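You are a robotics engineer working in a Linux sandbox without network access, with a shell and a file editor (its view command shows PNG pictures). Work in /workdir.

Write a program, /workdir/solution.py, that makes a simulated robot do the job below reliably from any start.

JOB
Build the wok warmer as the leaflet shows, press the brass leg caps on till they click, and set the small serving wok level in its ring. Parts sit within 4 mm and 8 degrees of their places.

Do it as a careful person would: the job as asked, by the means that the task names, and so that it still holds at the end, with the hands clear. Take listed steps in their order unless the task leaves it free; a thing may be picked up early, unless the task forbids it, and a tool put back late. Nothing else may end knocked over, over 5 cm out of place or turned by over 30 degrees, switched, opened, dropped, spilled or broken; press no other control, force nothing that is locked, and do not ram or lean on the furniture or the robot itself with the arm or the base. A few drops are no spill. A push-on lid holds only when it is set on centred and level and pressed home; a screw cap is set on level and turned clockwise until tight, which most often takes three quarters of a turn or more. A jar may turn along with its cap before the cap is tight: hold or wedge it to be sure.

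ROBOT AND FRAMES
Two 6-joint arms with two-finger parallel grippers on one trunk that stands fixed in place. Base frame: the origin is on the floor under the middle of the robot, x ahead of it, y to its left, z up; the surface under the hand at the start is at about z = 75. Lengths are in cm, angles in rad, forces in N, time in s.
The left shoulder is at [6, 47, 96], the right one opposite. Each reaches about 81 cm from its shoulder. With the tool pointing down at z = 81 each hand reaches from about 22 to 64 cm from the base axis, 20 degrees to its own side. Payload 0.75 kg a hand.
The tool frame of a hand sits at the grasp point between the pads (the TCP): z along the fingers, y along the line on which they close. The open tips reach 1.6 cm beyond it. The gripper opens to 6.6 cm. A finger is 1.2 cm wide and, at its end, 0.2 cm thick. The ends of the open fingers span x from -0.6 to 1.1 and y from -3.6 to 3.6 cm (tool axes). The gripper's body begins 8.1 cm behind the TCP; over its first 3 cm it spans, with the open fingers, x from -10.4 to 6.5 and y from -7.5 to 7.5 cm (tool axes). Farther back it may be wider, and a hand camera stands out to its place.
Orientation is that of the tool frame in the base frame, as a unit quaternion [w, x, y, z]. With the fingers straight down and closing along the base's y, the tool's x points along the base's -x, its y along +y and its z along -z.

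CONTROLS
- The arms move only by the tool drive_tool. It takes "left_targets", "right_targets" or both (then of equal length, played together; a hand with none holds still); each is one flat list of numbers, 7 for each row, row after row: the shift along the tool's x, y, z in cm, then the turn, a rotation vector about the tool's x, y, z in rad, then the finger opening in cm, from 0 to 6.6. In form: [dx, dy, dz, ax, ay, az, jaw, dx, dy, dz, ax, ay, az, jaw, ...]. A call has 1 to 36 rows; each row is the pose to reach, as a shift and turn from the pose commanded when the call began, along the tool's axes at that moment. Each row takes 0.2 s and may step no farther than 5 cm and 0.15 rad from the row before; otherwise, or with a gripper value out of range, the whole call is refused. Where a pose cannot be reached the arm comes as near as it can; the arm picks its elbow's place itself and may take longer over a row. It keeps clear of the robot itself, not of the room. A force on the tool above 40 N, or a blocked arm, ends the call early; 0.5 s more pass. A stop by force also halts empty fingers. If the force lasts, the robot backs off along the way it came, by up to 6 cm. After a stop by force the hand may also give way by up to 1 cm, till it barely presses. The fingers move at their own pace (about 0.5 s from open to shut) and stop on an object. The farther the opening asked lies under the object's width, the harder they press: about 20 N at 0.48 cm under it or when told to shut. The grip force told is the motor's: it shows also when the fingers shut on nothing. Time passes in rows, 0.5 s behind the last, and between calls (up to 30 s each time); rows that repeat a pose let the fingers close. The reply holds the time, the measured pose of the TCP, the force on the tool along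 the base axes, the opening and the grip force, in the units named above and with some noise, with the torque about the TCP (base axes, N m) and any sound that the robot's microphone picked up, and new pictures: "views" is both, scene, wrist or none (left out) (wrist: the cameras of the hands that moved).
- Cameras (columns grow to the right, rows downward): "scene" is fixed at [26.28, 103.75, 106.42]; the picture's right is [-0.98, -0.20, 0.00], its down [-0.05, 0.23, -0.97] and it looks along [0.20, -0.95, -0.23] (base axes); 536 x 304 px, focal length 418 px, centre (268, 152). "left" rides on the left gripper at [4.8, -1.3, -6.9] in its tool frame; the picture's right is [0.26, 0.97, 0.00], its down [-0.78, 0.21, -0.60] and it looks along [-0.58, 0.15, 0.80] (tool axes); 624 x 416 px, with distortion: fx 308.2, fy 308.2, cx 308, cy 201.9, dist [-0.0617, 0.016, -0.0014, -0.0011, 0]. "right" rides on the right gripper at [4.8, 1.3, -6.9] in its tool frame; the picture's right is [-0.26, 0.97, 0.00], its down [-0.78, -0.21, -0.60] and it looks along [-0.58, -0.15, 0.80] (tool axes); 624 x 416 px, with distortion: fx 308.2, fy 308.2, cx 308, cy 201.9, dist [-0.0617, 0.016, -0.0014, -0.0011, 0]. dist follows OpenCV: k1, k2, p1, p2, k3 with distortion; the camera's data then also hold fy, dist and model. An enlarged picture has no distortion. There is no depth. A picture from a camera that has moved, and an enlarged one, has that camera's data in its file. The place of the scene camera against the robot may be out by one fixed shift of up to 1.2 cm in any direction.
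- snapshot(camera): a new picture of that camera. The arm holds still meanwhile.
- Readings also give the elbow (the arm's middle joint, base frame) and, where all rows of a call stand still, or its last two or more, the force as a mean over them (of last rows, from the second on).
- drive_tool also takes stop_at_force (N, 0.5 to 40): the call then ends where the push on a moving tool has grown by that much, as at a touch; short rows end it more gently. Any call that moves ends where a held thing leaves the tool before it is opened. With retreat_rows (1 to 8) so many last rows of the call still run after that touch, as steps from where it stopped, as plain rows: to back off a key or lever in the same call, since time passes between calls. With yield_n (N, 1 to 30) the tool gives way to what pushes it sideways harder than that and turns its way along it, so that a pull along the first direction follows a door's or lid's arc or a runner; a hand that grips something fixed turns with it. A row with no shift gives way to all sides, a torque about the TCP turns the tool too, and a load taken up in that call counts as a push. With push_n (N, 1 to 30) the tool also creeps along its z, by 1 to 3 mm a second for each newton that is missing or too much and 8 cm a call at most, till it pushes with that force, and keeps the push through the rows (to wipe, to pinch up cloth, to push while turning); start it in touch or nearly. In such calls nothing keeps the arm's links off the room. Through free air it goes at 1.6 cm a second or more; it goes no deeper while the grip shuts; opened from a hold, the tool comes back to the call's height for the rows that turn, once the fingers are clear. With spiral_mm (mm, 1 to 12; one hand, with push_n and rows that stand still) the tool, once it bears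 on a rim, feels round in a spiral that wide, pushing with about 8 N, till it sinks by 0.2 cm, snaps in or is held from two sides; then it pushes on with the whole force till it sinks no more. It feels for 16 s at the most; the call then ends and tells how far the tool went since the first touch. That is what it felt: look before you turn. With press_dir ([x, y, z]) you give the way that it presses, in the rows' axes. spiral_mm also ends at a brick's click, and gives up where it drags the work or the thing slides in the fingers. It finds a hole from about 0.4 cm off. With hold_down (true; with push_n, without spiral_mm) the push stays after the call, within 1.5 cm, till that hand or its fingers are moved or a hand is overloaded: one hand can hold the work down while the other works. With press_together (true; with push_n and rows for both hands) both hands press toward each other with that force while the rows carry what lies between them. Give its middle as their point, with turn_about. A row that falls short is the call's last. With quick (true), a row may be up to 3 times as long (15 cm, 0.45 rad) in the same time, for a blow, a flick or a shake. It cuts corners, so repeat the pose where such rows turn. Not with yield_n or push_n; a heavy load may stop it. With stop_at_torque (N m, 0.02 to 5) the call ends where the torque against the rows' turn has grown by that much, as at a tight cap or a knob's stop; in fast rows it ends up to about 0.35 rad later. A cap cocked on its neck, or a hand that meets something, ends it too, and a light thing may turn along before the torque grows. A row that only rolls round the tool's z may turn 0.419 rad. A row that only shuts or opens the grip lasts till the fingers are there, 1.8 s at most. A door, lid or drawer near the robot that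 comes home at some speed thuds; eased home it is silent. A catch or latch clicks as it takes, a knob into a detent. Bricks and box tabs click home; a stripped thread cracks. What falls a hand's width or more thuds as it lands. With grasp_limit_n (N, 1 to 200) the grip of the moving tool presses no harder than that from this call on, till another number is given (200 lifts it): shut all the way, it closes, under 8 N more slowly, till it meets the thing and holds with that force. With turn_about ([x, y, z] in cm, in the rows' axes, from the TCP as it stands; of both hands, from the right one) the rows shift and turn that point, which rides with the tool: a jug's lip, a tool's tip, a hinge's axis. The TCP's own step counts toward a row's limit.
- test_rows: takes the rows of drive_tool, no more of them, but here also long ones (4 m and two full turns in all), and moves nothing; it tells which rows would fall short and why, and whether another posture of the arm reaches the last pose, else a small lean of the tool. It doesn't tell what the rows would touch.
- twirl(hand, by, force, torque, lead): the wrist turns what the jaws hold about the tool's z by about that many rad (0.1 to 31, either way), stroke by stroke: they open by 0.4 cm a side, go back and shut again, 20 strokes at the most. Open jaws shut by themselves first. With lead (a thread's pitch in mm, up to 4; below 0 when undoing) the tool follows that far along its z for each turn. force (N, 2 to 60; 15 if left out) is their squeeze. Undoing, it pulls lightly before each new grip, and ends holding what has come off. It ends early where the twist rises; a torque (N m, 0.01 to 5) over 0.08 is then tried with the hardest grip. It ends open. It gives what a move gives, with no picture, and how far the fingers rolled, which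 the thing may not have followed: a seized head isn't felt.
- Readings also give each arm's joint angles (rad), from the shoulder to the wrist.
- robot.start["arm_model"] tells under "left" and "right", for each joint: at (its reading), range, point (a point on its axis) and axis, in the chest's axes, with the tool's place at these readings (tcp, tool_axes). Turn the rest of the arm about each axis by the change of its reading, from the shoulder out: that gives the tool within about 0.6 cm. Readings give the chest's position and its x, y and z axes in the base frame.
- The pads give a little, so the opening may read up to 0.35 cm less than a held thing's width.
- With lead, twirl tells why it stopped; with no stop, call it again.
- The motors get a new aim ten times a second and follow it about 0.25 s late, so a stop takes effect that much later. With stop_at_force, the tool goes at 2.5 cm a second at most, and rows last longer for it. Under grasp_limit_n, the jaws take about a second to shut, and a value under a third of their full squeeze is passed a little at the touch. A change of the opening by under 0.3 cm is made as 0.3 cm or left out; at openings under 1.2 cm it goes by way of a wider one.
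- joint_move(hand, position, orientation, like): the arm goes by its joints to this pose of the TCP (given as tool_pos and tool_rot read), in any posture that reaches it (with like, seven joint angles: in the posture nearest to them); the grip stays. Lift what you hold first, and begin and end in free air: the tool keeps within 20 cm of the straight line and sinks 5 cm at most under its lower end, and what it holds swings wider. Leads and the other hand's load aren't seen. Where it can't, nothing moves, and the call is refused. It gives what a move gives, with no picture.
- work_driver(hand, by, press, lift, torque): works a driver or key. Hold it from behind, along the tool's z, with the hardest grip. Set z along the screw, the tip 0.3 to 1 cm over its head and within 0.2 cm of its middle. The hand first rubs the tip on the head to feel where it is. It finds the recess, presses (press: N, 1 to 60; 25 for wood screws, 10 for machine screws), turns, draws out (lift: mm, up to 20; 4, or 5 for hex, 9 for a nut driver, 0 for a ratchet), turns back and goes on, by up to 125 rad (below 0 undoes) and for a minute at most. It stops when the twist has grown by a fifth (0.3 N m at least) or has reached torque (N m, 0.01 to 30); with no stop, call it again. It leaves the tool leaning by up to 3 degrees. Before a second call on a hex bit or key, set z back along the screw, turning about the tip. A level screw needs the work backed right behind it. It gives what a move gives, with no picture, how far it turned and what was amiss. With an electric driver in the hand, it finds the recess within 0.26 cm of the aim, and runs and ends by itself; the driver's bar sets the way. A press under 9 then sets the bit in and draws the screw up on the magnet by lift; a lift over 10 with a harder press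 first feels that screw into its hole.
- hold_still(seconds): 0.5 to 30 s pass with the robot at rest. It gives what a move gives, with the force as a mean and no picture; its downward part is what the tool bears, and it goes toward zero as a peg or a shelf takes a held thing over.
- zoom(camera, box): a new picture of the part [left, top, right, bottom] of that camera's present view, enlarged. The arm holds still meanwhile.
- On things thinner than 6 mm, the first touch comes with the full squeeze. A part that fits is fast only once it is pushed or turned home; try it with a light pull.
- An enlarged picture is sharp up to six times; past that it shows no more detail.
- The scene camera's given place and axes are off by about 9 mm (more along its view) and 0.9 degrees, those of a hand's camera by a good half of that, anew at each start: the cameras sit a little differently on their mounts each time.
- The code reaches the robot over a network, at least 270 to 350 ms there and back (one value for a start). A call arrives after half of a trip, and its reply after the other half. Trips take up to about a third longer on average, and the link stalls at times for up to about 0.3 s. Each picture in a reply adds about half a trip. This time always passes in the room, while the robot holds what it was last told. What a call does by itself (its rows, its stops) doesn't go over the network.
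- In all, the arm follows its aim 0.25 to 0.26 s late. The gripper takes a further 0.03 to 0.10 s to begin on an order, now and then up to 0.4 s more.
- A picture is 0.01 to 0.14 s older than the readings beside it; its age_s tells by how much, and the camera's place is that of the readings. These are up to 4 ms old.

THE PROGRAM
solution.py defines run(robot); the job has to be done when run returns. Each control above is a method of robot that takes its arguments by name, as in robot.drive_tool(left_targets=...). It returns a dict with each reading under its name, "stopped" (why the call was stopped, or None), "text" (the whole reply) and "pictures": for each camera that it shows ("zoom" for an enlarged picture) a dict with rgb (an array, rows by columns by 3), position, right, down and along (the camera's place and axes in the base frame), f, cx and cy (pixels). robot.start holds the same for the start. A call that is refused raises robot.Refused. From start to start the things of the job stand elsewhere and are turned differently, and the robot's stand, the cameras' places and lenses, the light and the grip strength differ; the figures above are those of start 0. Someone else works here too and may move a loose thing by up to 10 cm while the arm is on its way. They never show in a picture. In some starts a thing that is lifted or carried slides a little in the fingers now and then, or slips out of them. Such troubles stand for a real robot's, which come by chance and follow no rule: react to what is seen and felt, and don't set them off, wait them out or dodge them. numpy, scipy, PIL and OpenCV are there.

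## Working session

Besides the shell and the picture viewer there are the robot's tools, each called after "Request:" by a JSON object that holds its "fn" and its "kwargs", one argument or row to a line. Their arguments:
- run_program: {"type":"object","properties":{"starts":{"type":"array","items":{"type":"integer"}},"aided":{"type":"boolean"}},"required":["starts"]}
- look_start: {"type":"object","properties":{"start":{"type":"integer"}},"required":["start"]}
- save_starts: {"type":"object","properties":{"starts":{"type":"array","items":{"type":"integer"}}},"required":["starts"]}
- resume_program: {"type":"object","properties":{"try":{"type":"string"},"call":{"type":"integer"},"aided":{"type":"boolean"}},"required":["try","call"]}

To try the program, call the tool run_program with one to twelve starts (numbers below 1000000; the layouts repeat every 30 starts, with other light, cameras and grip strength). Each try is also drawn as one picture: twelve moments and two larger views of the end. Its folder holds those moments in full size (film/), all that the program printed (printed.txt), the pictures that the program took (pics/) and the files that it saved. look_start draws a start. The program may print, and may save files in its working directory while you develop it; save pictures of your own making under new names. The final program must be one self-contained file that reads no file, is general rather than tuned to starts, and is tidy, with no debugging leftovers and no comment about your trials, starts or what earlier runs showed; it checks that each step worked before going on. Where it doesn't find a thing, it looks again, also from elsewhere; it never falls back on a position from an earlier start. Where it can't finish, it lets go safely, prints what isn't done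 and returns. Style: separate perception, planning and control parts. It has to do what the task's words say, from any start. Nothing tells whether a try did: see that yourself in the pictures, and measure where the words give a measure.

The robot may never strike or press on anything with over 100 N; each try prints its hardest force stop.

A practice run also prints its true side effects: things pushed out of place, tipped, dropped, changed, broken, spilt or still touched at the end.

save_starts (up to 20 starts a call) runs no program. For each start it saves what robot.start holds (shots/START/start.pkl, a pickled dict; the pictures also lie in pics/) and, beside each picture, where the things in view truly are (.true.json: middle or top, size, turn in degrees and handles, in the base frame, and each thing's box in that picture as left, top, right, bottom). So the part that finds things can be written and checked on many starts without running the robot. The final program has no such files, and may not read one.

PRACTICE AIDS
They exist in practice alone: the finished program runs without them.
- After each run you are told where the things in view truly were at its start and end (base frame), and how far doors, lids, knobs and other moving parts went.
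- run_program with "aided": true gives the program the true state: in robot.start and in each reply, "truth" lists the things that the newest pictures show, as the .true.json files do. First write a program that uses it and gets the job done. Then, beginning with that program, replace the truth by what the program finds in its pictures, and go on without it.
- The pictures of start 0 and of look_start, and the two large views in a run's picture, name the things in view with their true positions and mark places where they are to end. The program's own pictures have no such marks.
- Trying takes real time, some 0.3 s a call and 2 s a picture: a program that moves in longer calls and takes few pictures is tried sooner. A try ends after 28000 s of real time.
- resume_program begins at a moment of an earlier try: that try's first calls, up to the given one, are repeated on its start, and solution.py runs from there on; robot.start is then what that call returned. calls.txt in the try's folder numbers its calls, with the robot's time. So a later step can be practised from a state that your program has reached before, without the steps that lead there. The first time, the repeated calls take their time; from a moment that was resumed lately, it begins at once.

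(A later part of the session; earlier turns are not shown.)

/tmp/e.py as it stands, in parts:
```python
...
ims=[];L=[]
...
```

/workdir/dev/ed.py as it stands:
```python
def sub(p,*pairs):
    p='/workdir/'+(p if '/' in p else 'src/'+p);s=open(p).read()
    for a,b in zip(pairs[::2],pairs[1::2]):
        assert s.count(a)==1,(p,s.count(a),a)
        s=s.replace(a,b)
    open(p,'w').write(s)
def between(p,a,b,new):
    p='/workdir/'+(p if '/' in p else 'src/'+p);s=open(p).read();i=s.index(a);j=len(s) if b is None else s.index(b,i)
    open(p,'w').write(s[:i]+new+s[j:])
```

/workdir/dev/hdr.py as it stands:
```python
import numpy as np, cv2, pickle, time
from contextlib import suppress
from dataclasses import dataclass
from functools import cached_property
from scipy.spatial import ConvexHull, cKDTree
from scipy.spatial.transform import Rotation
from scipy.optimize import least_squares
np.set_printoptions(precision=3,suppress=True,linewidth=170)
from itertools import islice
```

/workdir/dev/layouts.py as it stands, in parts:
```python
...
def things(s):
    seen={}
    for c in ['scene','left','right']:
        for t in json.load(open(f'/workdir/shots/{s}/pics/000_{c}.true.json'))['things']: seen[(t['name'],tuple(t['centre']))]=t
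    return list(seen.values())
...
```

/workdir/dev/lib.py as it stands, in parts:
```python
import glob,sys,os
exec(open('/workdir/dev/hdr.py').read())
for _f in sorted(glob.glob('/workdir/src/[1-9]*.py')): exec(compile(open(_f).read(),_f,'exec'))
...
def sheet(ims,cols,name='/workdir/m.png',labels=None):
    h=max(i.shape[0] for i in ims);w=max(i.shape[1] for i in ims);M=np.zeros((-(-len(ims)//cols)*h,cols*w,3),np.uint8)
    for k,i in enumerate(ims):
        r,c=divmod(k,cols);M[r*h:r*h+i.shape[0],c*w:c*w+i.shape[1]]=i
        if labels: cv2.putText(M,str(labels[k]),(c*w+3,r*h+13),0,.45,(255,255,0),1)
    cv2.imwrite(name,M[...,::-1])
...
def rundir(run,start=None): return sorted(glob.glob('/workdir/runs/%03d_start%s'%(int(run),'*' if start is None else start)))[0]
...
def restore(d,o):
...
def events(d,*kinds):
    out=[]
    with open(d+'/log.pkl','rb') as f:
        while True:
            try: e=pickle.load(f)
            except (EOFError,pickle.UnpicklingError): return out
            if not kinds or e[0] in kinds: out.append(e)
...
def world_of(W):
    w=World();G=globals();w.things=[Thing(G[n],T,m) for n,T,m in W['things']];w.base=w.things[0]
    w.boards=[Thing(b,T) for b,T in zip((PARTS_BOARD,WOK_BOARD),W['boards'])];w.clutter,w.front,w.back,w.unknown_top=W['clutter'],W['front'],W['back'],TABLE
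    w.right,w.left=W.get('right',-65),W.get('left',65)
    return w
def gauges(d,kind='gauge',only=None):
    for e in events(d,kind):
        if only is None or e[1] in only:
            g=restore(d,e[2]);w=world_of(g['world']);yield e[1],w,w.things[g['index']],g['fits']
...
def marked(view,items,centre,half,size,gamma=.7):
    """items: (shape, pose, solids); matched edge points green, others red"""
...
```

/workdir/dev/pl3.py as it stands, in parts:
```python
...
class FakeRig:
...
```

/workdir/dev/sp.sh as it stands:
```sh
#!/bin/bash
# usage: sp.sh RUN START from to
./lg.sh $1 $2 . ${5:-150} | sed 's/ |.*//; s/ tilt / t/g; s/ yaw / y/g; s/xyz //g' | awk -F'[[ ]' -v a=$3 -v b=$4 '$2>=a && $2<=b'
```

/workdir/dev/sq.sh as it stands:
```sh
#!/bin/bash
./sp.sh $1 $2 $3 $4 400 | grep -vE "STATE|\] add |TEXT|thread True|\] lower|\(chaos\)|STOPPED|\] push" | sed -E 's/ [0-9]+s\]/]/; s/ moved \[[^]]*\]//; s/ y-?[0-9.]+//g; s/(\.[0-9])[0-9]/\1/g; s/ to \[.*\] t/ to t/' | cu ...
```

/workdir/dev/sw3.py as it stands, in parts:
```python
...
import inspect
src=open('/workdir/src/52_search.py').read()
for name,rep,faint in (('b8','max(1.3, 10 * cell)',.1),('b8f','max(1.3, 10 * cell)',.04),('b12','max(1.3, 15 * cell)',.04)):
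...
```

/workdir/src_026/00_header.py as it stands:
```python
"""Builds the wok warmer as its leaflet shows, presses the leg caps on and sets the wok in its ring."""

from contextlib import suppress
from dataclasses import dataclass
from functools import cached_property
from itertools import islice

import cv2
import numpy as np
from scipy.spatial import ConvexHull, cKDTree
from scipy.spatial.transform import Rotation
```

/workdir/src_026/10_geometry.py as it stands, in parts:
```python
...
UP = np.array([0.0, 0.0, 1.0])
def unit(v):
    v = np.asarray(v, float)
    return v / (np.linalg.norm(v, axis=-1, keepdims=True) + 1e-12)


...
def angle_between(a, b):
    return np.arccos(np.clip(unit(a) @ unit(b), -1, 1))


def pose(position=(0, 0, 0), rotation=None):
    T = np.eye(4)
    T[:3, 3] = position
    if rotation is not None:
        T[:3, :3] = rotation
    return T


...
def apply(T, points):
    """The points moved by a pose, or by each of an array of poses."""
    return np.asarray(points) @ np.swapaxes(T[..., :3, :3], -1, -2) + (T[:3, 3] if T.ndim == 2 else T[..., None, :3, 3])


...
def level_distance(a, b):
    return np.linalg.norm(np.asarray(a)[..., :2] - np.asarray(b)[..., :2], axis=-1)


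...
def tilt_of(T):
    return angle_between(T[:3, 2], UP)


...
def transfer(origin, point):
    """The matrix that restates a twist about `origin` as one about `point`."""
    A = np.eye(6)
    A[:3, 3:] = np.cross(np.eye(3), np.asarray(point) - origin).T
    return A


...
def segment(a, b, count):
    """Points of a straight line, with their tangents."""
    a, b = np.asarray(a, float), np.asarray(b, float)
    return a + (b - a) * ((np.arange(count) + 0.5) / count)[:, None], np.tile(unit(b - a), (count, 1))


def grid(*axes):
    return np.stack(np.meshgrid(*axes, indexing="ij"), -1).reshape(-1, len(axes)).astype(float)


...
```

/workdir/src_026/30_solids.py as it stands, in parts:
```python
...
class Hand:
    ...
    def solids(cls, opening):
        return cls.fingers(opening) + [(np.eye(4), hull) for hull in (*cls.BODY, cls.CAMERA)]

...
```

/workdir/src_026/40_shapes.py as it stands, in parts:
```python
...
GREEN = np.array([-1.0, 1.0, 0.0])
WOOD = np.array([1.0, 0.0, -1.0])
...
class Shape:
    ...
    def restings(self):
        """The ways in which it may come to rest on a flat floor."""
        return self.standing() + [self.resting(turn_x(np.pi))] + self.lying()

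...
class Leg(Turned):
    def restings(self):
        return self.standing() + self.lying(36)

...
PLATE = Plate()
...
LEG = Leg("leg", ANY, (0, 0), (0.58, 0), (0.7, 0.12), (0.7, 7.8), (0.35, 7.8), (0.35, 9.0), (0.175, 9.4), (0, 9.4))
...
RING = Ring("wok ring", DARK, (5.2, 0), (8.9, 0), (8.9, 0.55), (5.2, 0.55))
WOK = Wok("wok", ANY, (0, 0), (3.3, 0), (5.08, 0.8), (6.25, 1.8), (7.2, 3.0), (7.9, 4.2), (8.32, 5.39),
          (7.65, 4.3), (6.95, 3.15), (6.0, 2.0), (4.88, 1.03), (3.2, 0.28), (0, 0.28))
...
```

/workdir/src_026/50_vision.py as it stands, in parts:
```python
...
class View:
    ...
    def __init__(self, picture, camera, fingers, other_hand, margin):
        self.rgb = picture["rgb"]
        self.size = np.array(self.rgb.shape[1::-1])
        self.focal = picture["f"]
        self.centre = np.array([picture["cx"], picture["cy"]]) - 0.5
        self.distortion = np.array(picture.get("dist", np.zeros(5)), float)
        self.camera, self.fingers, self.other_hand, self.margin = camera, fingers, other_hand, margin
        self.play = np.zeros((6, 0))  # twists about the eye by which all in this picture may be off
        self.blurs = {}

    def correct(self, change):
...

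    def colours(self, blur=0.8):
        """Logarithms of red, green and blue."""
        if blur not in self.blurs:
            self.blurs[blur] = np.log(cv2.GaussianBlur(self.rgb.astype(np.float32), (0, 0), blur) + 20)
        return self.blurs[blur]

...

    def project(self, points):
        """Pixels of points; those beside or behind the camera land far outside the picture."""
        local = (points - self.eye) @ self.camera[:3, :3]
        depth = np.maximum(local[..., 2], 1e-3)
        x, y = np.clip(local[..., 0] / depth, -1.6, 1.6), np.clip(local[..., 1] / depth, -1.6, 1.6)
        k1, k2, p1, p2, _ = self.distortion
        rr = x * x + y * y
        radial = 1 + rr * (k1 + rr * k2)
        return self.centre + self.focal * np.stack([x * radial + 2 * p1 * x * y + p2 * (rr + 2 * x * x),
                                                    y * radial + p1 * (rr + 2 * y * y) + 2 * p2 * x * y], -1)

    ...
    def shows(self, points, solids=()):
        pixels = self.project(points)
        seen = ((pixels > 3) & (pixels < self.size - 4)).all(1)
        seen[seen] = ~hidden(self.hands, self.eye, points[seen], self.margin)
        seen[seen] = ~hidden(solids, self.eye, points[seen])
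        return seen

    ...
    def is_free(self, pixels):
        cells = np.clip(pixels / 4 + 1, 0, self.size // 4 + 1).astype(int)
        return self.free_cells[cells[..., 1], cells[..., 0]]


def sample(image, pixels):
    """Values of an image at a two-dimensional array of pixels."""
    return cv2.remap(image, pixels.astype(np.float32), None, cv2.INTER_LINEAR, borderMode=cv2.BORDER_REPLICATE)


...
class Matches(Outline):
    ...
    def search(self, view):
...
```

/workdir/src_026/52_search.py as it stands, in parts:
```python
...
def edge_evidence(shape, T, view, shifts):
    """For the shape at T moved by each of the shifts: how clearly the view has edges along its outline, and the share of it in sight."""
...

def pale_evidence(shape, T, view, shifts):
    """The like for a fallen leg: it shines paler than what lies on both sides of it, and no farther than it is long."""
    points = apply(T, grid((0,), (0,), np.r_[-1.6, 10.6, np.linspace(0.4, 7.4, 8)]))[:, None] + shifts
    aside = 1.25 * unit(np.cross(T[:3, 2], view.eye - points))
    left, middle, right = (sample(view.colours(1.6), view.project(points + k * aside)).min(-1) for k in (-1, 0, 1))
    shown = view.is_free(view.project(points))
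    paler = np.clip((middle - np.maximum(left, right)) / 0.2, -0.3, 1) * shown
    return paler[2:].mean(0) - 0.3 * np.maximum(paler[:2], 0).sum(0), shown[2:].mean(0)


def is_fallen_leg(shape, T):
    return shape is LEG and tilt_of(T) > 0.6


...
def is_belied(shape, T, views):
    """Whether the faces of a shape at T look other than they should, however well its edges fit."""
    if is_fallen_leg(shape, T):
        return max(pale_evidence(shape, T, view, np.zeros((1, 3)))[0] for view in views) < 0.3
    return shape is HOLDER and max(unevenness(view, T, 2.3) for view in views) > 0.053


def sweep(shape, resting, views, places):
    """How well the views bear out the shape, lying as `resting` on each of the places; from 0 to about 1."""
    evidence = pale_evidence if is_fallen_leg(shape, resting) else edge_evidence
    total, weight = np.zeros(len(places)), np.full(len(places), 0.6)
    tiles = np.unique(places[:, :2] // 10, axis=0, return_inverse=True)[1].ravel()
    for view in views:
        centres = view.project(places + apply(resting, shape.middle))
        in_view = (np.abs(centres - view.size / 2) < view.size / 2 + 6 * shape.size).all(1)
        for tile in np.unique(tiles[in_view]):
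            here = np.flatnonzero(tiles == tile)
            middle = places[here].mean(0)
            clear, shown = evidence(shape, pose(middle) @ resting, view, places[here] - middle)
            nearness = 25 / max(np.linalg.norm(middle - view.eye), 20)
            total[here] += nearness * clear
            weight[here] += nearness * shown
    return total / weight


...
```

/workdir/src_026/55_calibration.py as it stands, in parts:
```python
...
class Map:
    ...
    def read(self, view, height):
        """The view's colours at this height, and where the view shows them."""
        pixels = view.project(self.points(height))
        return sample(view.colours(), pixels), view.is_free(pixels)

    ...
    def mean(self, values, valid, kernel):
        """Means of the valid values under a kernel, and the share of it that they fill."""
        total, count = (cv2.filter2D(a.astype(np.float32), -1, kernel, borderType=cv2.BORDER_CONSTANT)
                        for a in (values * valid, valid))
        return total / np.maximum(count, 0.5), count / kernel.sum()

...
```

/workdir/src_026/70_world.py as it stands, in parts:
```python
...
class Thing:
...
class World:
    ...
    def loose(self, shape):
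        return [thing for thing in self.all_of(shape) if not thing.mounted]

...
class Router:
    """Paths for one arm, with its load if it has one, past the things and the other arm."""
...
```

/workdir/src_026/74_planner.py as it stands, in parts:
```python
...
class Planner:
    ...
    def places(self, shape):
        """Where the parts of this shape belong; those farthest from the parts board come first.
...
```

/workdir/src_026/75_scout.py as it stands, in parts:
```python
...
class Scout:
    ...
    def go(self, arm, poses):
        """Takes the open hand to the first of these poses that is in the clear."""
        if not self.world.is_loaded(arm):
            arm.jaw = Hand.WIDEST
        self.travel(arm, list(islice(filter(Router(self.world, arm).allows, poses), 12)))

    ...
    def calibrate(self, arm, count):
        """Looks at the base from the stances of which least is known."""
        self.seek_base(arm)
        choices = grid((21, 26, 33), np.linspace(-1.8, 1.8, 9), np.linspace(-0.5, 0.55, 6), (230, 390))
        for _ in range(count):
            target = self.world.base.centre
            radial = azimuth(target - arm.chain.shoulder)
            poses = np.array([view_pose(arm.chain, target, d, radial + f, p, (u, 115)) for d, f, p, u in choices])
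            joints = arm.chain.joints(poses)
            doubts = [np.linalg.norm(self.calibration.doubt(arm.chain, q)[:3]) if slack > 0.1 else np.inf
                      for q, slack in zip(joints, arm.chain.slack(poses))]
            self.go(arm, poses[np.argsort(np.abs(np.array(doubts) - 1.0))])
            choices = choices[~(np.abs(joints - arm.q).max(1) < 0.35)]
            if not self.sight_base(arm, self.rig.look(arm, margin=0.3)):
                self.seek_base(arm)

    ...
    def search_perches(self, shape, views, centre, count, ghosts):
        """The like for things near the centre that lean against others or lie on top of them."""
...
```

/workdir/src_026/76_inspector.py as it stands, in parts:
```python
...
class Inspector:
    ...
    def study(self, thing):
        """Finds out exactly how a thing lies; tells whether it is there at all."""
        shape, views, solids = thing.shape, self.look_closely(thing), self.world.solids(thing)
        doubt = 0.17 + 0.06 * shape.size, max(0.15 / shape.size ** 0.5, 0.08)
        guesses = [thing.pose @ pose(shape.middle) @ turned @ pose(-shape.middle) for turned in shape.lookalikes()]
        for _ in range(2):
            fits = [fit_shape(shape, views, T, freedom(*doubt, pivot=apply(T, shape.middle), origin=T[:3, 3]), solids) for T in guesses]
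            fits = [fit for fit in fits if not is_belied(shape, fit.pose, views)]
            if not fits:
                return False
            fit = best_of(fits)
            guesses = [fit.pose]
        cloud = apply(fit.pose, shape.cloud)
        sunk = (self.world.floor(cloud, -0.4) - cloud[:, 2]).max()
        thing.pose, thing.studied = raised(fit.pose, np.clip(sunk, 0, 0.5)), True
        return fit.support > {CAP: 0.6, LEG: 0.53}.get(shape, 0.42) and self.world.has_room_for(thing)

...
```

```bash
cd /workdir/dev; ./sq.sh 26 51 455 800 190
```

```text
[457] inspect 0.7 [61.2 -25.1 75.9] t0.2
[464] clasp width 1.3 off [0.0 -0.0 -0.0 0.1 0.0 0.2]
[467] TROUBLE the leg has slipped
[469] FIND leg [48.8 -6.7 84.9] 4
[478] search leg [34.2 7.3 76.7] t90 [48.2 -7.8 75.9] t89 [36.5 -0.6 77. ] t87
[483] study 0.4 [34.2 2.6 76.7] t90.3
[483] study rejected
[488] study 0.5 [52.8 -7.8 75.8] t88.8
[488] study rejected
[492] study 0.4 [42.4 -0.5 76.6] t83.9
[492] study rejected
[492] search_perches leg [38.4 2.3 84.1] t43 [37.4 -2.7 85.6] t37 [34.4 -2.3 85.3] t38
[497] study 0.3 [40.9 4.2 80.7] t43.0
[497] study rejected
[502] study 0.4 [38.1 -1.7 82.5 ] t31.3
[502] study rejected
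[506] study 0.4 [34.7 0.5 81.6] t38.3
[506] study rejected
[525] search leg [38.9 22.6 75.7] t102 [59.1 21.6 76.3] t91 [30.1 -27.9 75.8] t97
[529] study 0.3 [45.1 22.3 76.5] t92.1
[529] study rejected
[533] study 0.4 [56.2 21.7 76.2] t87.4
[533] study rejected
[538] study 0.4 [30.0 -23.2 76.3] t96.6
[538] study rejected
[538] search_perches leg [39.6 -2.8 81.4] t93 [37.8 0.5 82. ] t56 [39. 5. 80.6] t76
[542] study 0.5 [44.3 -2.7 81.6] t93.0
[542] study rejected
[547] study 0.4 [40.0 3.7 79.4] t56.2
[547] study rejected
[551] study 0.4 [40.6 0.7 79.4] t76.5
[551] study rejected
[565] search leg [31.8 42.5 76.5] t87 [30.3 -14.6 76.7] t89 [52.5 32.5 76. ] t96
[569] study 0.4 [32.0 47.0 76.5] t87.7
[569] study rejected
[574] study 0.3 [30.4 -9.9 76.6] t91.7
[574] study rejected
[579] study 0.3 [52.7 37.1 76.4] t95.6
[579] study rejected
[579] search_perches leg [36.1 -2.5 82.8] t89 [37.8 6. 85.2] t52 [39.6 3.5 80. ] t97
[584] study 0.4 [40.8 -2.1 82.6] t88.8
[584] study rejected
[589] study 0.3 [36.9 9.6 82.3] t52.4
[589] study rejected
[593] study 0.5 [38.4 8.0 80.5] t96.8
[593] study rejected
[593] TROUBLE a leg is nowhere to be seen
[593] TAKE leg right [61.3 -13.0 75.9 ] t0.0 pitch 30/30 cost 1.5 to t0.0
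[596] inspect 0.8 [61.3 -13.0 75.9] t0.1
[603] clasp width 1.3 off [0.1 -0.0 -0.0 0.0 0.1 0.2]
[610] gauge 0.8 off place [0.3 0.1 3.7 0.9 -2.4 0.0]
[619] gauge 0.8 off place [0.0 -0.3 1.5 -1.3 -1.2 -0.0]
[627] gauge 0.8 off place [-0.0 -0. 0.5 -0.0 0.6 0. ]
[628] seat True hand off [0.0 0.0 0.0 0.0 0.0 -0. ] force [-1.6 -1. 5.1]
[633] gauge 0.8 off place [0.0 0.0 0.0 0.0 0.1 -0. ]
[633] FIND leg [47.2 -21.9 76.0] 4
[642] search leg [58.2 -18.8 76.5] t90 [39.4 -34.6 76.5] t92
[646] study 0.3 [58.5 -14.1 76.5 ] t90.4
[646] study rejected
[650] study 0.4 [44.4 -34.7 76.7] t90.0
[650] study rejected
[650] search_perches leg [38.5 -33.9 81.3] t38 [48.2 -8. 76.4] t86 [44.6 -9. 78.4] t42
[654] study 0.3 [40.7 -34.8 77.5] t41.1
[654] study rejected
[658] study 0.5 [43.4 -7.7 76.1] t86.4
[658] study rejected
[662] study 0.3 [42. -7.1 74.9] t42.0
[662] study rejected
[680] search leg [39.8 6.2 76.7] t89 [46.4 -7.8 76.1] t89 [35.4 -4.5 76.5] t91
[685] study 0.3 [44.0 4.2 76.6] t89.4
[685] study rejected
[690] study 0.5 [52.3 -7.6 75.6] t87.9
[690] transfer none
[690] NUDGE right side [44.6 -8.7 77.8] [49.6 -6.4 77.8]
[693] inspect 0.5 [52.3 -7.4 75.7] t89.7
[710] TROUBLE no hand can bring a leg to its place
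[710] FIND leg [52.6 -5.3 75.7] 4
[719] search leg [47.3 -5.4 75.3] t92 [39.8 -5.9 76.9] t92 [47.8 -19.3 77.3] t85
[724] study 0.5 [52.8 -5.1 75.7] t90.3
[724] transfer detour
[724] TAKE leg right [52.8 -5.1 75.7] t90.3 pitch 15/0 cost 32.5 to t90.0
[727] inspect 0.6 [52.7 -5.3 75.7] t90.3
[732] clasp width 1.3 off [0.0 0.1 0. 0.1 -0.3 -0.0]
[745] TAKE leg right [41.9 -25.5 76.6] t90.1 pitch 40/50 cost 5.6 to t0.0
[749] inspect 0.5 [41.8 -25.4 76.4] t90.9
[756] clasp width 1.2 off [0.1 0.0 0.0 -0.2 -0.1 0.3]
[759] TROUBLE the right arm did not arrive (stopped in row 16 (right hand): the held thing left the tool; the commanded pose is now the measured one)
[761] FIND leg [35.9 -14.4 83.7] 4
[769] search leg [34.8 -10.4 76.7] t91 [34.9 -1.1 76.6] t92 [41.6 -5.6 80.6] t3
[773] study 0.7 [30.2 -9.2 76.6] t90.2
[773] TAKE leg right [30.2 -9.2 76.6] t90.2 pitch 30/60 cost 11.0 to t0.0
[776] inspect 0.8 [30.1 -9.2 76.6] t90.2
[783] clasp width 1.3 off [-0.0 -0.1 -0.0 0. -0.0 0.0]
[791] gauge 0.8 off place [-0.1 -0.1 3.6 0.1 0.4 -0. ]
[800] gauge 0.7 off place [-0.3 -0.0 1.8 0.8 0.2 -0. ]
```

```bash
cd /workdir/dev; cat > _t.py <<'E'
exec(open('/workdir/dev/lib.py').read())
import pickle
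d=rundir(26,51);ims=[];L=[]
for n,w,t,F in gauges(d,'study',only=(488,658,690,724,542,593,492,773)):
    if not F: continue
    f=F[0];T=f['pose']
    for v in f['views']:
        ims.append(marked(v,[(LEG,T,w.solids(t))],apply(T,LEG.middle),6.5,380));L.append('%d s%.2f pale %.2f'%(n,f['support'],pale_evidence(LEG,T,v,np.zeros((1,3)))[0][0]))
sheet(ims,4,labels=L)
E
python _t.py
```

```text
(no output)
```

View /workdir/m.png

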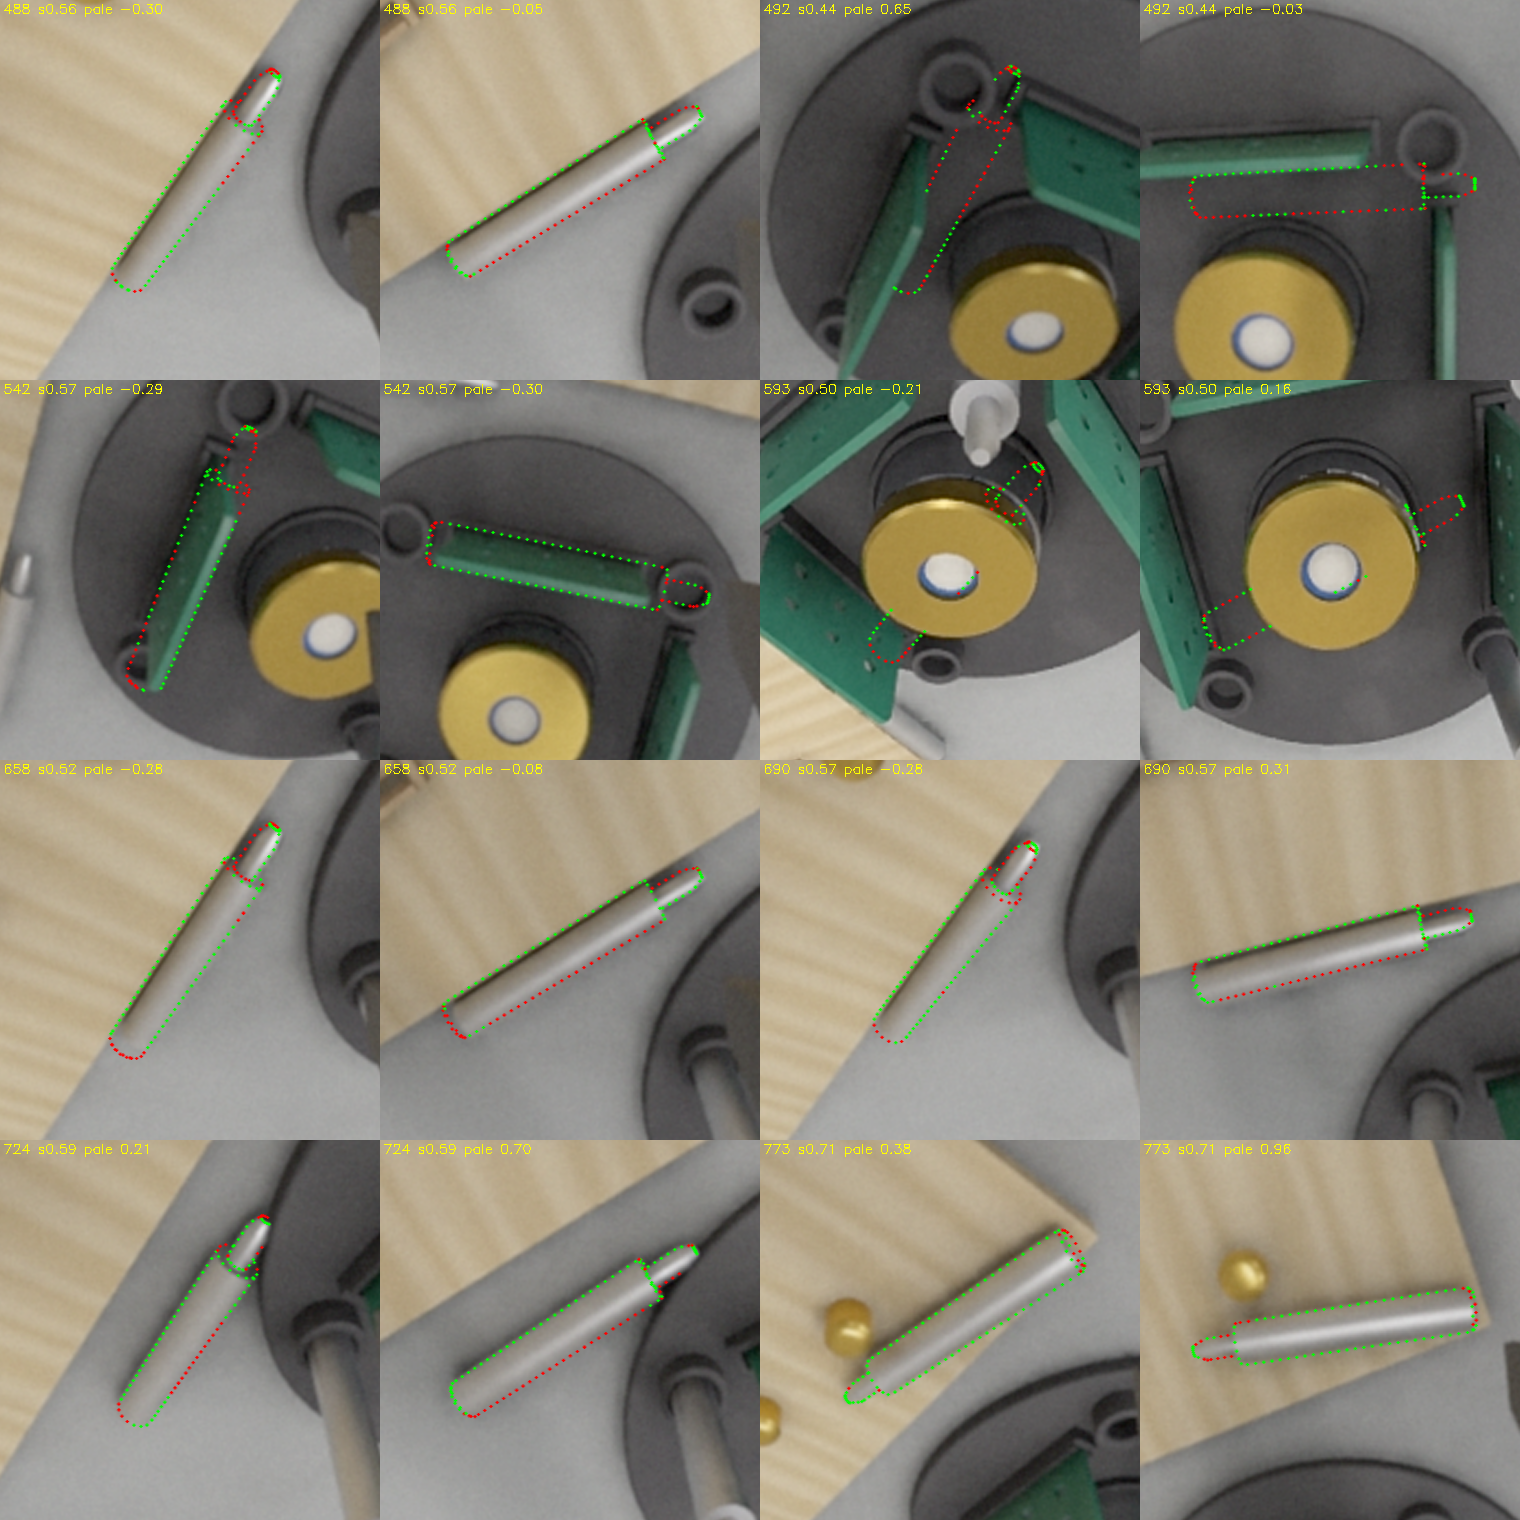

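```bash
cd /workdir/dev; cat st.py | head -30; cat > _t.py <<'E'
exec(open('/workdir/dev/lib.py').read())
import pickle,re
rows=[];ims=[];L=[]
for run,starts in((26,(51,)),(25,range(42,50))):
  for s in starts:
    d=rundir(run,s);txt=open(d+'/log.txt').read()
    ev=[e for e in events(d,'study') if e[2]['world']['things'][e[2]['index']][0]=='LEG']
    for _,n,e in ev:
        g=restore(d,e);w=world_of(g['world']);t=w.things[g['index']];F=g['fits']
        if not F: continue
        f=max(F,key=lambda f:f['support']);T=f['pose']
        if tilt_of(T)<.6 or f['support']<.42: continue
        pts=apply(T,grid((0,),(0,),np.linspace(.5,7.3,12)));out=[]
        for v in f['views']:
            ok=v.shows(pts,w.solids(t))
            if ok.sum()<3: out.append('hidden');continue
            c=sample(v.colours(1.6),v.project(pts[ok])[None])[0]
            out.append('n%d min %.2f wood %.2f green %.2f pale %.2f'%(ok.sum(),np.quantile(c.min(1),.25),np.median(c@WOOD),np.median(c@GREEN),pale_evidence(LEG,T,v,np.zeros((1,3)))[0][0]))
        k=len(ims);ims.append(marked(f['views'][-1],[],apply(T,LEG.middle),6,170));L.append(k)
        print(k,s,n,'%.2f'%f['support'],' | '.join(out))
sheet(ims,10,labels=L)
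E
python _t.py
```

```text
exec(open('/workdir/dev/lib.py').read())
import re
def truths(d):
    """n -> latest known truth list"""
    out={};cur=[]
    for k,n,e in events(d,'call'):
        r=e['reply']
        if r.get('pictures') and 'truth' in r: out[n]=r['truth']['things'] if isinstance(r['truth'],dict) else r['truth']
    return out
def nearest(T,n,shape,c):
    c_=[t for m in T if n-12<m<=n for t in T[m] if t['name'].endswith(shape.name.split()[-1])]
    if not c_: return None,99
    t=min(c_,key=lambda t:np.linalg.norm(t['centre']-c));return t,np.linalg.norm(t['centre']-c)
if __name__=='__main__':
    import pickle
    R={}
    for s in range(42,50):
        d=rundir(25,s);T=truths(d)
        for kind in('study','inspect'):
          for k,n,e in events(d,kind):
            name=e['world']['things'][e['index']][0];shape=globals()[name];f=e['fits'][0];c=apply(f['pose'],shape.middle);t,dist=nearest(T,n,shape,c)
            if kind=='inspect' and tilt_of(f['pose'])<.1: continue
            R.setdefault((name,kind,dist<1.0),[]).append((round(f['support'],2),s,n))
    pickle.dump(R,open('/tmp/R.pkl','wb'))
    for k in sorted(R): print(k,' '.join('%d'%(100*a) for a,_,_ in sorted(R[k])))
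0 51 488 0.56 n12 min 4.86 wood 0.14 green -0.06 pale -0.30 | n12 min 4.91 wood 0.11 green -0.04 pale -0.05
1 51 492 0.44 n12 min 3.88 wood 0.01 green -0.01 pale 0.65 | n12 min 4.02 wood 0.02 green -0.01 pale -0.03
2 51 538 0.43 n12 min 4.86 wood 0.31 green -0.11 pale 0.04 | n12 min 4.85 wood 0.34 green -0.11 pale -0.03
3 51 542 0.57 n12 min 3.71 wood -0.18 green 0.40 pale -0.29 | n12 min 3.75 wood -0.17 green 0.41 pale -0.30
4 51 551 0.43 n9 min 3.99 wood 0.50 green -0.13 pale 0.29 | n9 min 3.92 wood 0.09 green -0.03 pale 0.11
5 51 569 0.44 n12 min 5.10 wood 0.29 green -0.09 pale 0.46 | n12 min 5.06 wood 0.28 green -0.09 pale 0.49
6 51 584 0.43 n12 min 3.87 wood 0.01 green -0.01 pale -0.27 | n12 min 3.97 wood -0.19 green 0.40 pale -0.18
7 51 593 0.50 n3 min 3.70 wood -0.23 green 0.38 pale -0.21 | n3 min 4.02 wood 0.02 green -0.02 pale 0.16
8 51 658 0.52 n12 min 4.84 wood 0.13 green -0.05 pale -0.28 | n12 min 4.75 wood 0.12 green -0.05 pale -0.08
9 51 690 0.57 n12 min 4.84 wood 0.14 green -0.05 pale -0.28 | n12 min 4.82 wood 0.09 green -0.04 pale 0.31
10 51 724 0.59 n12 min 4.93 wood 0.08 green -0.03 pale 0.21 | n12 min 4.99 wood 0.06 green -0.03 pale 0.70
11 51 773 0.71 n12 min 4.95 wood 0.07 green -0.03 pale 0.38 | n12 min 5.24 wood 0.02 green -0.01 pale 0.96
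12 42 673 0.53 n12 min 3.69 wood 0.10 green -0.04 pale -0.33
13 42 700 0.49 n4 min 3.52 wood 0.10 green -0.07 pale -0.30
14 42 839 0.45 n12 min 4.33 wood -0.16 green 0.37 pale -0.30
15 42 882 0.54 n12 min 4.23 wood -0.22 green 0.46 pale -0.30
16 42 937 0.57 n12 min 4.22 wood -0.22 green 0.46 pale -0.30
17 42 959 0.54 n12 min 4.16 wood -0.18 green 0.42 pale -0.30
18 42 984 0.47 n12 min 4.82 wood 0.45 green -0.14 pale -0.20
19 42 997 0.51 n12 min 4.82 wood 0.45 green -0.14 pale -0.14
20 43 533 0.48 n8 min 4.00 wood 0.48 green -0.21 pale -0.31
21 43 546 0.62 hidden
22 43 563 0.44 n12 min 4.77 wood 0.07 green -0.04 pale -0.18
23 43 634 0.48 n12 min 4.79 wood 0.38 green -0.14 pale 0.08
24 43 703 0.55 hidden
25 43 713 0.52 n6 min 4.43 wood 0.45 green -0.19 pale -0.27
26 43 728 0.45 n12 min 4.79 wood 0.41 green -0.15 pale -0.15
27 43 742 0.70 hidden
28 43 760 0.48 n12 min 4.50 wood 0.45 green -0.19 pale -0.30
29 43 773 0.50 n11 min 3.51 wood -0.04 green 0.18 pale -0.30
30 43 787 0.51 hidden
31 43 811 0.50 n12 min 4.03 wood -0.23 green 0.41 pale -0.30
32 43 864 0.51 n12 min 4.09 wood -0.25 green 0.45 pale -0.30
33 44 441 0.46 n12 min 4.65 wood 0.07 green -0.02 pale -0.30
34 44 610 0.56 n12 min 4.12 wood -0.27 green 0.47 pale -0.30
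35 45 542 0.79 n12 min 5.00 wood 0.05 green -0.02 pale 1.00
36 45 608 0.44 n12 min 4.00 wood -0.26 green 0.41 pale -0.30
37 45 716 0.51 n12 min 4.03 wood -0.26 green 0.43 pale -0.30
38 45 741 0.49 n12 min 3.81 wood -0.25 green 0.42 pale -0.30
39 46 749 0.49 n12 min 4.38 wood 0.43 green -0.19 pale -0.31
40 46 773 0.51 n9 min 3.90 wood 0.44 green -0.19 pale -0.27
41 46 848 0.52 n12 min 4.45 wood 0.42 green -0.18 pale -0.28
42 46 873 0.46 n12 min 4.44 wood 0.43 green -0.19 pale -0.30
43 46 898 0.77 n9 min 5.26 wood 0.04 green -0.04 pale 0.98
44 46 970 0.57 n12 min 4.41 wood 0.43 green -0.18 pale -0.30
45 46 996 0.47 n12 min 4.50 wood 0.42 green -0.18 pale -0.30
46 46 1028 0.46 n10 min 4.79 wood 0.35 green -0.14 pale 0.11
47 46 1070 0.47 hidden
48 46 1083 0.43 hidden
49 46 1102 0.54 n8 min 4.50 wood 0.43 green -0.18 pale -0.30
50 46 1141 0.50 n8 min 4.40 wood 0.41 green -0.18 pale -0.35
51 47 853 0.47 n12 min 4.23 wood -0.31 green 0.54 pale -0.19
52 47 871 0.46 n10 min 4.12 wood 0.52 green -0.21 pale -0.30
53 47 884 0.67 n12 min 3.78 wood 0.05 green -0.03 pale -0.30
54 47 899 0.71 n12 min 3.75 wood 0.05 green -0.03 pale -0.30
55 47 914 0.68 n10 min 3.73 wood 0.05 green -0.03 pale -0.35
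56 47 945 0.49 n12 min 4.82 wood 0.05 green -0.02 pale -0.39
57 47 999 0.64 n12 min 3.64 wood 0.05 green -0.03 pale -0.30
58 47 1029 0.49 hidden
59 47 1045 0.59 n11 min 3.68 wood -0.49 green 0.68 pale -0.30
60 47 1060 0.55 hidden
61 47 1077 0.72 hidden
62 48 715 0.65 n12 min 5.22 wood 0.09 green -0.05 pale 0.97
63 48 785 0.68 n12 min 5.13 wood 0.11 green -0.06 pale 0.90
```

View /workdir/m.png

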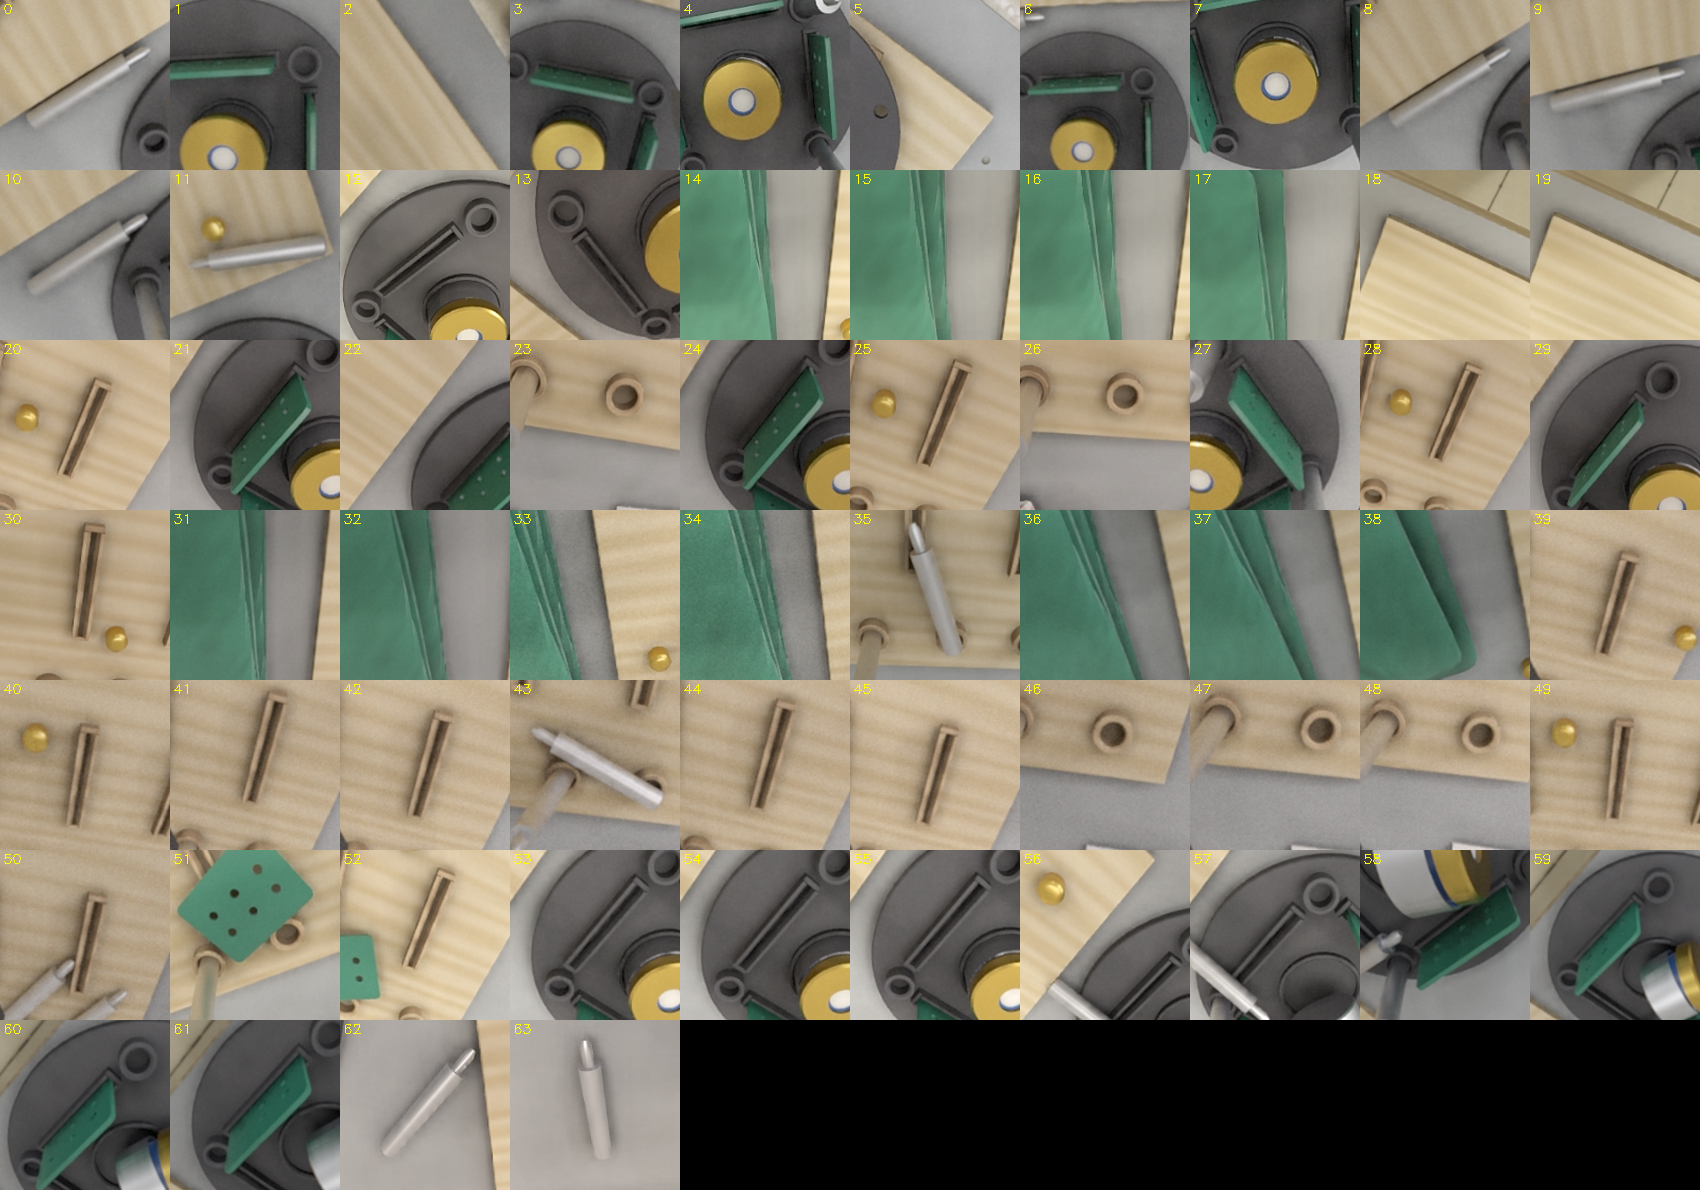

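```bash
cd /workdir/dev; cat > _e.py <<'E'
from ed import *
sub('00_header.py','from functools import cached_property','from functools import cached_property, lru_cache')
sub('dev/hdr.py','cached_property','cached_property, lru_cache')
sub('50_vision.py','''        self.blurs = {}
''','')
between('50_vision.py','    def colours(self, blur=0.8):','    def project(','''    @lru_cache(maxsize=10)
    def colours(self, blur=0.8):
        """Logarithms of red, green and blue."""
        return np.log(cv2.GaussianBlur(self.rgb.astype(np.float32), (0, 0), blur) + 20)

    @lru_cache(maxsize=1)
    def slopes(self, blur):
        """How the colours fall off rightward and downward."""
        return [cv2.Sobel(self.colours(blur), -1, *order, scale=-blur / 8) for order in ((1, 0), (0, 1))]

''')
between('52_search.py','def pale_evidence','def is_fallen_leg','''def steeliness(view, points):
    """From 0 to 1, how much the view looks bright and colourless, as a leg does, at a two-dimensional array of points."""
    colours = sample(view.colours(1.6), view.project(points))
    return np.clip((colours.min(-1) - 4.3) / 0.3, 0, 1) * np.clip((0.3 - np.ptp(colours, axis=-1)) / 0.12, 0, 1)


def leg_evidence(shape, T, view, shifts):
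    """The like for a fallen leg. Its edges are faint, but it mostly shines paler than what lies on both sides of it."""
    points = apply(T, grid((0,), (0,), np.r_[-1.6, 10.6, np.linspace(0.4, 7.4, 8)]))[:, None] + shifts
    aside = 1.25 * unit(np.cross(T[:3, 2], view.eye - points))
    left, middle, right = (sample(view.colours(1.6), view.project(points + k * aside)).min(-1) for k in (-1, 0, 1))
    paler = np.clip((middle - np.maximum(left, right)) / 0.2, 0, 1) * view.is_free(view.project(points))
    clear, shown = edge_evidence(shape, T, view, shifts)
    return steeliness(view, points[2:]).mean(0) * (clear + PALE * (paler[2:].mean(0) - 0.3 * paler[:2].sum(0))), shown


''')
sub('52_search.py','''        return max(pale_evidence(shape, T, view, np.zeros((1, 3)))[0] for view in views) < 0.3
''','''        return max(steeliness(view, apply(T, segment(0 * UP, 7.8 * UP, 12)[0])[None]).mean() for view in views) < 0.6
''')
between('52_search.py','def sweep(',None,'''def sweep(shape, resting, view, places):
    """How well a view bears out the shape, lying as `resting` on each of the places, and how much that view counts there."""
    evidence, found = leg_evidence if is_fallen_leg(shape, resting) else edge_evidence, np.zeros((2, len(places)))
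    tiles = places[:, :2] // 10 @ (100, 1)
    centres = view.project(places + apply(resting, shape.middle))
    for tile in np.unique(tiles[(np.abs(centres - view.size / 2) < view.size / 2 + 6 * shape.size).all(1)]):
        here = tiles == tile
        middle = places[here].mean(0)
        nearness = 25 / max(np.linalg.norm(middle - view.eye), 20)
        found[:, here] = nearness * np.array(evidence(shape, pose(middle) @ resting, view, places[here] - middle))
    return found


def suspect(shape, views, restings, places, apart, count):
    """The spots, so far apart, at which the views most suggest the shape: for each, how much, and its likeliest poses.

    For each resting there is an array of places; these arrays differ in height alone.
    """
    sums = np.zeros((len(restings), 2, len(places[0])), np.float32)
    for view in views:
        for total, resting, here in zip(sums, restings, places):
            total += sweep(shape, resting, view, here)
    scores = sums[:, 0] / (sums[:, 1] + 0.6)
    best, found = scores.max(0), []
    while len(found) < count and best.max(initial=0) > 0.11:
        k = best.argmax()
        likely = np.argsort(-scores[:, k])[:10 if shape in (RING, WOK) else 3]
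        found.append((best[k], [pose(places[i][k]) @ restings[i] for i in likely]))
        best[level_distance(places[0], places[0][k]) < apart] = 0
    return found
''')
sub('76_inspector.py','LEG: 0.53','LEG: 0.5')
E
python _e.py
cat > _u.py <<'E'
exec(open('/workdir/dev/lt.py').read().rsplit("\nif __name__",1)[0])
import time
class S(Scout):
    def __init__(s,w): s.world=w
_su=suspect
def suspect(*a):
    r=_su(*a);PK[:]=[(s,apply(p[0],a[0].middle)) for s,p in r];return r
PK=[]
C=[(25,42,670,(43.4,7.7,77.2)),(25,45,540,(56.8,-30,77.7)),(25,46,896,(60.8,-20.6,77.2)),(25,47,943,(38.8,-3.7,77.5)),(25,48,713,(51.5,22.5,75.7)),(26,51,478,(48.1,-7.8,75.8)),(26,51,719,(48.1,-5.2,75.7)),(26,51,769,(34.8,-10.4,76.7))]
for run,s,n,c in C:
    d=rundir(run,s);e=[e for k,m,e in events(d,'confirm') if m==n and e['shape']['name']=='LEG'][0]
    w=world_of(e['world']);V=restore(d,e['views']);sc=S(w);print(s,n)
    for PALE in map(float,sys.argv[2:]):
        t0=time.time()
        r=sc.search(LEG,V,e['near'][:2],14,LEG.restings(),3,[]) if sys.argv[1]=='S' else sc.search_perches(LEG,V,e['near'],3,[])
        print('  ',PALE,' '.join('%.2f%s'%(a,'*'*int(np.linalg.norm(p-c)<2.2)) for a,p in PK),'->',np.round([np.linalg.norm(t.centre-c) for t in r],1),'%.0fs'%(time.time()-t0),flush=True)
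E
timeout 550 python _u.py S 0 0.3 0.7
```

```text
42 670
   0.0 0.20 0.18 0.14 0.13* 0.13 -> [15.8 16.4  1.1] 21s
   0.3 0.27 0.25 0.24* 0.14 0.14 -> [ 0.6 15.8 15.3] 21s
   0.7 0.43 0.39* 0.34 0.24 0.21 -> [ 0.6 15.3 14.8] 20s
45 540
   0.0 0.21* 0.16 0.16 0.15 0.11 -> [ 0.8 16.4 12.8] 16s
   0.3 0.44* 0.16 0.16 0.15 0.11 -> [ 0.8 16.4 12.8] 16s
   0.7 0.78* 0.16 0.16 0.15 0.11 -> [ 0.5 16.4 12.8] 15s
46 896
   0.0 0.24* 0.15 0.12 0.12 0.12 -> [ 1.3 11.3 22.4] 20s
   0.3 0.44* 0.15 0.14 0.12 0.12 -> [ 1.3 11.3 22.4] 20s
   0.7 0.75* 0.17 0.16 0.15 0.15 -> [ 2.  11.3  5.4] 19s
47 943
   0.0 0.25 0.17 0.15 0.13 0.12 -> [ 6.  12.3  3. ] 19s
   0.3 0.40* 0.22 0.15 0.13 0.12 -> [ 1.7  7.1 12.3] 18s
   0.7 0.65* 0.23 0.22 0.15 0.13 -> [ 1.7 11.   7.1] 19s
48 713
   0.0 0.28* 0.19 0.16 0.15 0.14 -> [ 0.7 27.5 24.9] 19s
   0.3 0.39* 0.25 0.19 0.16 0.15 -> [ 0.7 27.  27.5] 20s
   0.7 0.75* 0.47 0.20 0.19 0.15 -> [ 0.7 27.2 25.2] 20s
51 478
   0.0 0.24* 0.21 0.13 0.13 -> [0.5 8.7 8.4] 21s
   0.3 0.30* 0.23 0.14 0.13 0.12 -> [1.1 9.2 6.5] 21s
   0.7 0.45* 0.34 0.13 0.13 -> [0.5 7.3 8.4] 20s
51 719
   0.0 0.19* 0.15 0.15 0.15 0.15 -> [ 0.7  9.4 14. ] 20s
   0.3 0.32* 0.17 0.15 0.15 0.14 -> [ 0.4  9.4 14. ] 19s
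   0.7 0.51* 0.21 0.18 0.14 0.14 -> [0.4 9.8 9.3] 20s
51 769
   0.0 0.25* 0.20 0.17 0.14 0.13 -> [0.  8.  7.3] 18s
   0.3 0.43* 0.19 0.17 0.14 0.14 -> [0.  8.  7.3] 17s
   0.7 0.72* 0.25 0.17 0.15 0.14 -> [1.6 6.1 9.9] 16s
```

```bash
cd /workdir/dev; cat > _e.py <<'E'
from ed import *
sub('52_search.py','PALE *','0.4 *')
sub('75_scout.py','''            self.go(arm, poses[np.argsort(np.abs(np.array(doubts) - 1.0))])
''','''            if not any(map(Router(self.world, arm).allows, poses)):
                return
            self.go(arm, poses[np.argsort(np.abs(np.array(doubts) - 1.0))])
''')
E
python _e.py; sed -n 1,14p pl3.py
cat > _t.py <<'E'
exec(open('/workdir/dev/np.py').read().rsplit("\nif __name__",1)[0])
import pickle
for d in sorted(glob.glob('/workdir/runs/02[456]_start*')):
    if not os.path.exists(d+'/log.pkl'): continue
    E=events(d,'start','take')
    T=[e for k,n,e in E if k=='take' and e['world']['things'][e['index']][0]=='PLATE']
    if not T: continue
    w=world_of(T[0]['world']);pl=Planner(FakeRig(E[0][2]['reply']),w)
    A,C,B=pl.places(PLATE);plates=w.loose(PLATE);sh=pl.rig.right.chain.shoulder
    out=[]
    for p in plates:
        w.things=[t for t in w.things if t.shape is not PLATE]+[p,Thing(PLATE,A.pose,True),Thing(PLATE,C.pose,True)]
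        m=pl.transfer(p,B);out.append('none' if not m else '%s %.1f'%(m.arm.side[0],m.cost))
    ang=np.degrees(angle_between(B.pose[:3,0]*np.sign(B.pose[:3,0]@(B.pose[:3,3]-sh)),(B.pose[:3,3]-sh)*(1,1,0)))
    print(d[-11:],*['%.1f'%level_distance(x.pose[:3,3],sh) for x in(A,B,C)],'angle %.0f'%ang,out,flush=True)
E
timeout 550 python _t.py
```

```text
exec(open('/workdir/dev/lib.py').read())
import pickle,time
class FakeArm:
    def __init__(s,side,st): s.side=side;s.chain=Kinematics(side,st)
class FakeRig:
    def __init__(s,st): s.left,s.right=s.arms=(FakeArm('left',st),FakeArm('right',st))
def states(run,s,name):
    d=rundir(run,s);L=[l for l in open(d+'/log.txt') if 'STATE '+name in l]
    return [pickle.load(open(d+'/state_%s.pkl'%l[1:].split()[0],'rb')) for l in L]
def solve(pl,t,shape,place):
    out=''
    for k in range(5):
        m=pl.transfer(t,place)
        if not m:Traceback (most recent call last):
  File "/workdir/dev/_t.py", line 6, in <module>
    T=[e for k,n,e in E if k=='take' and e['world']['things'][e['index']][0]=='PLATE']
                                                              ~^^^^^^^^^
KeyError: 'index'
```

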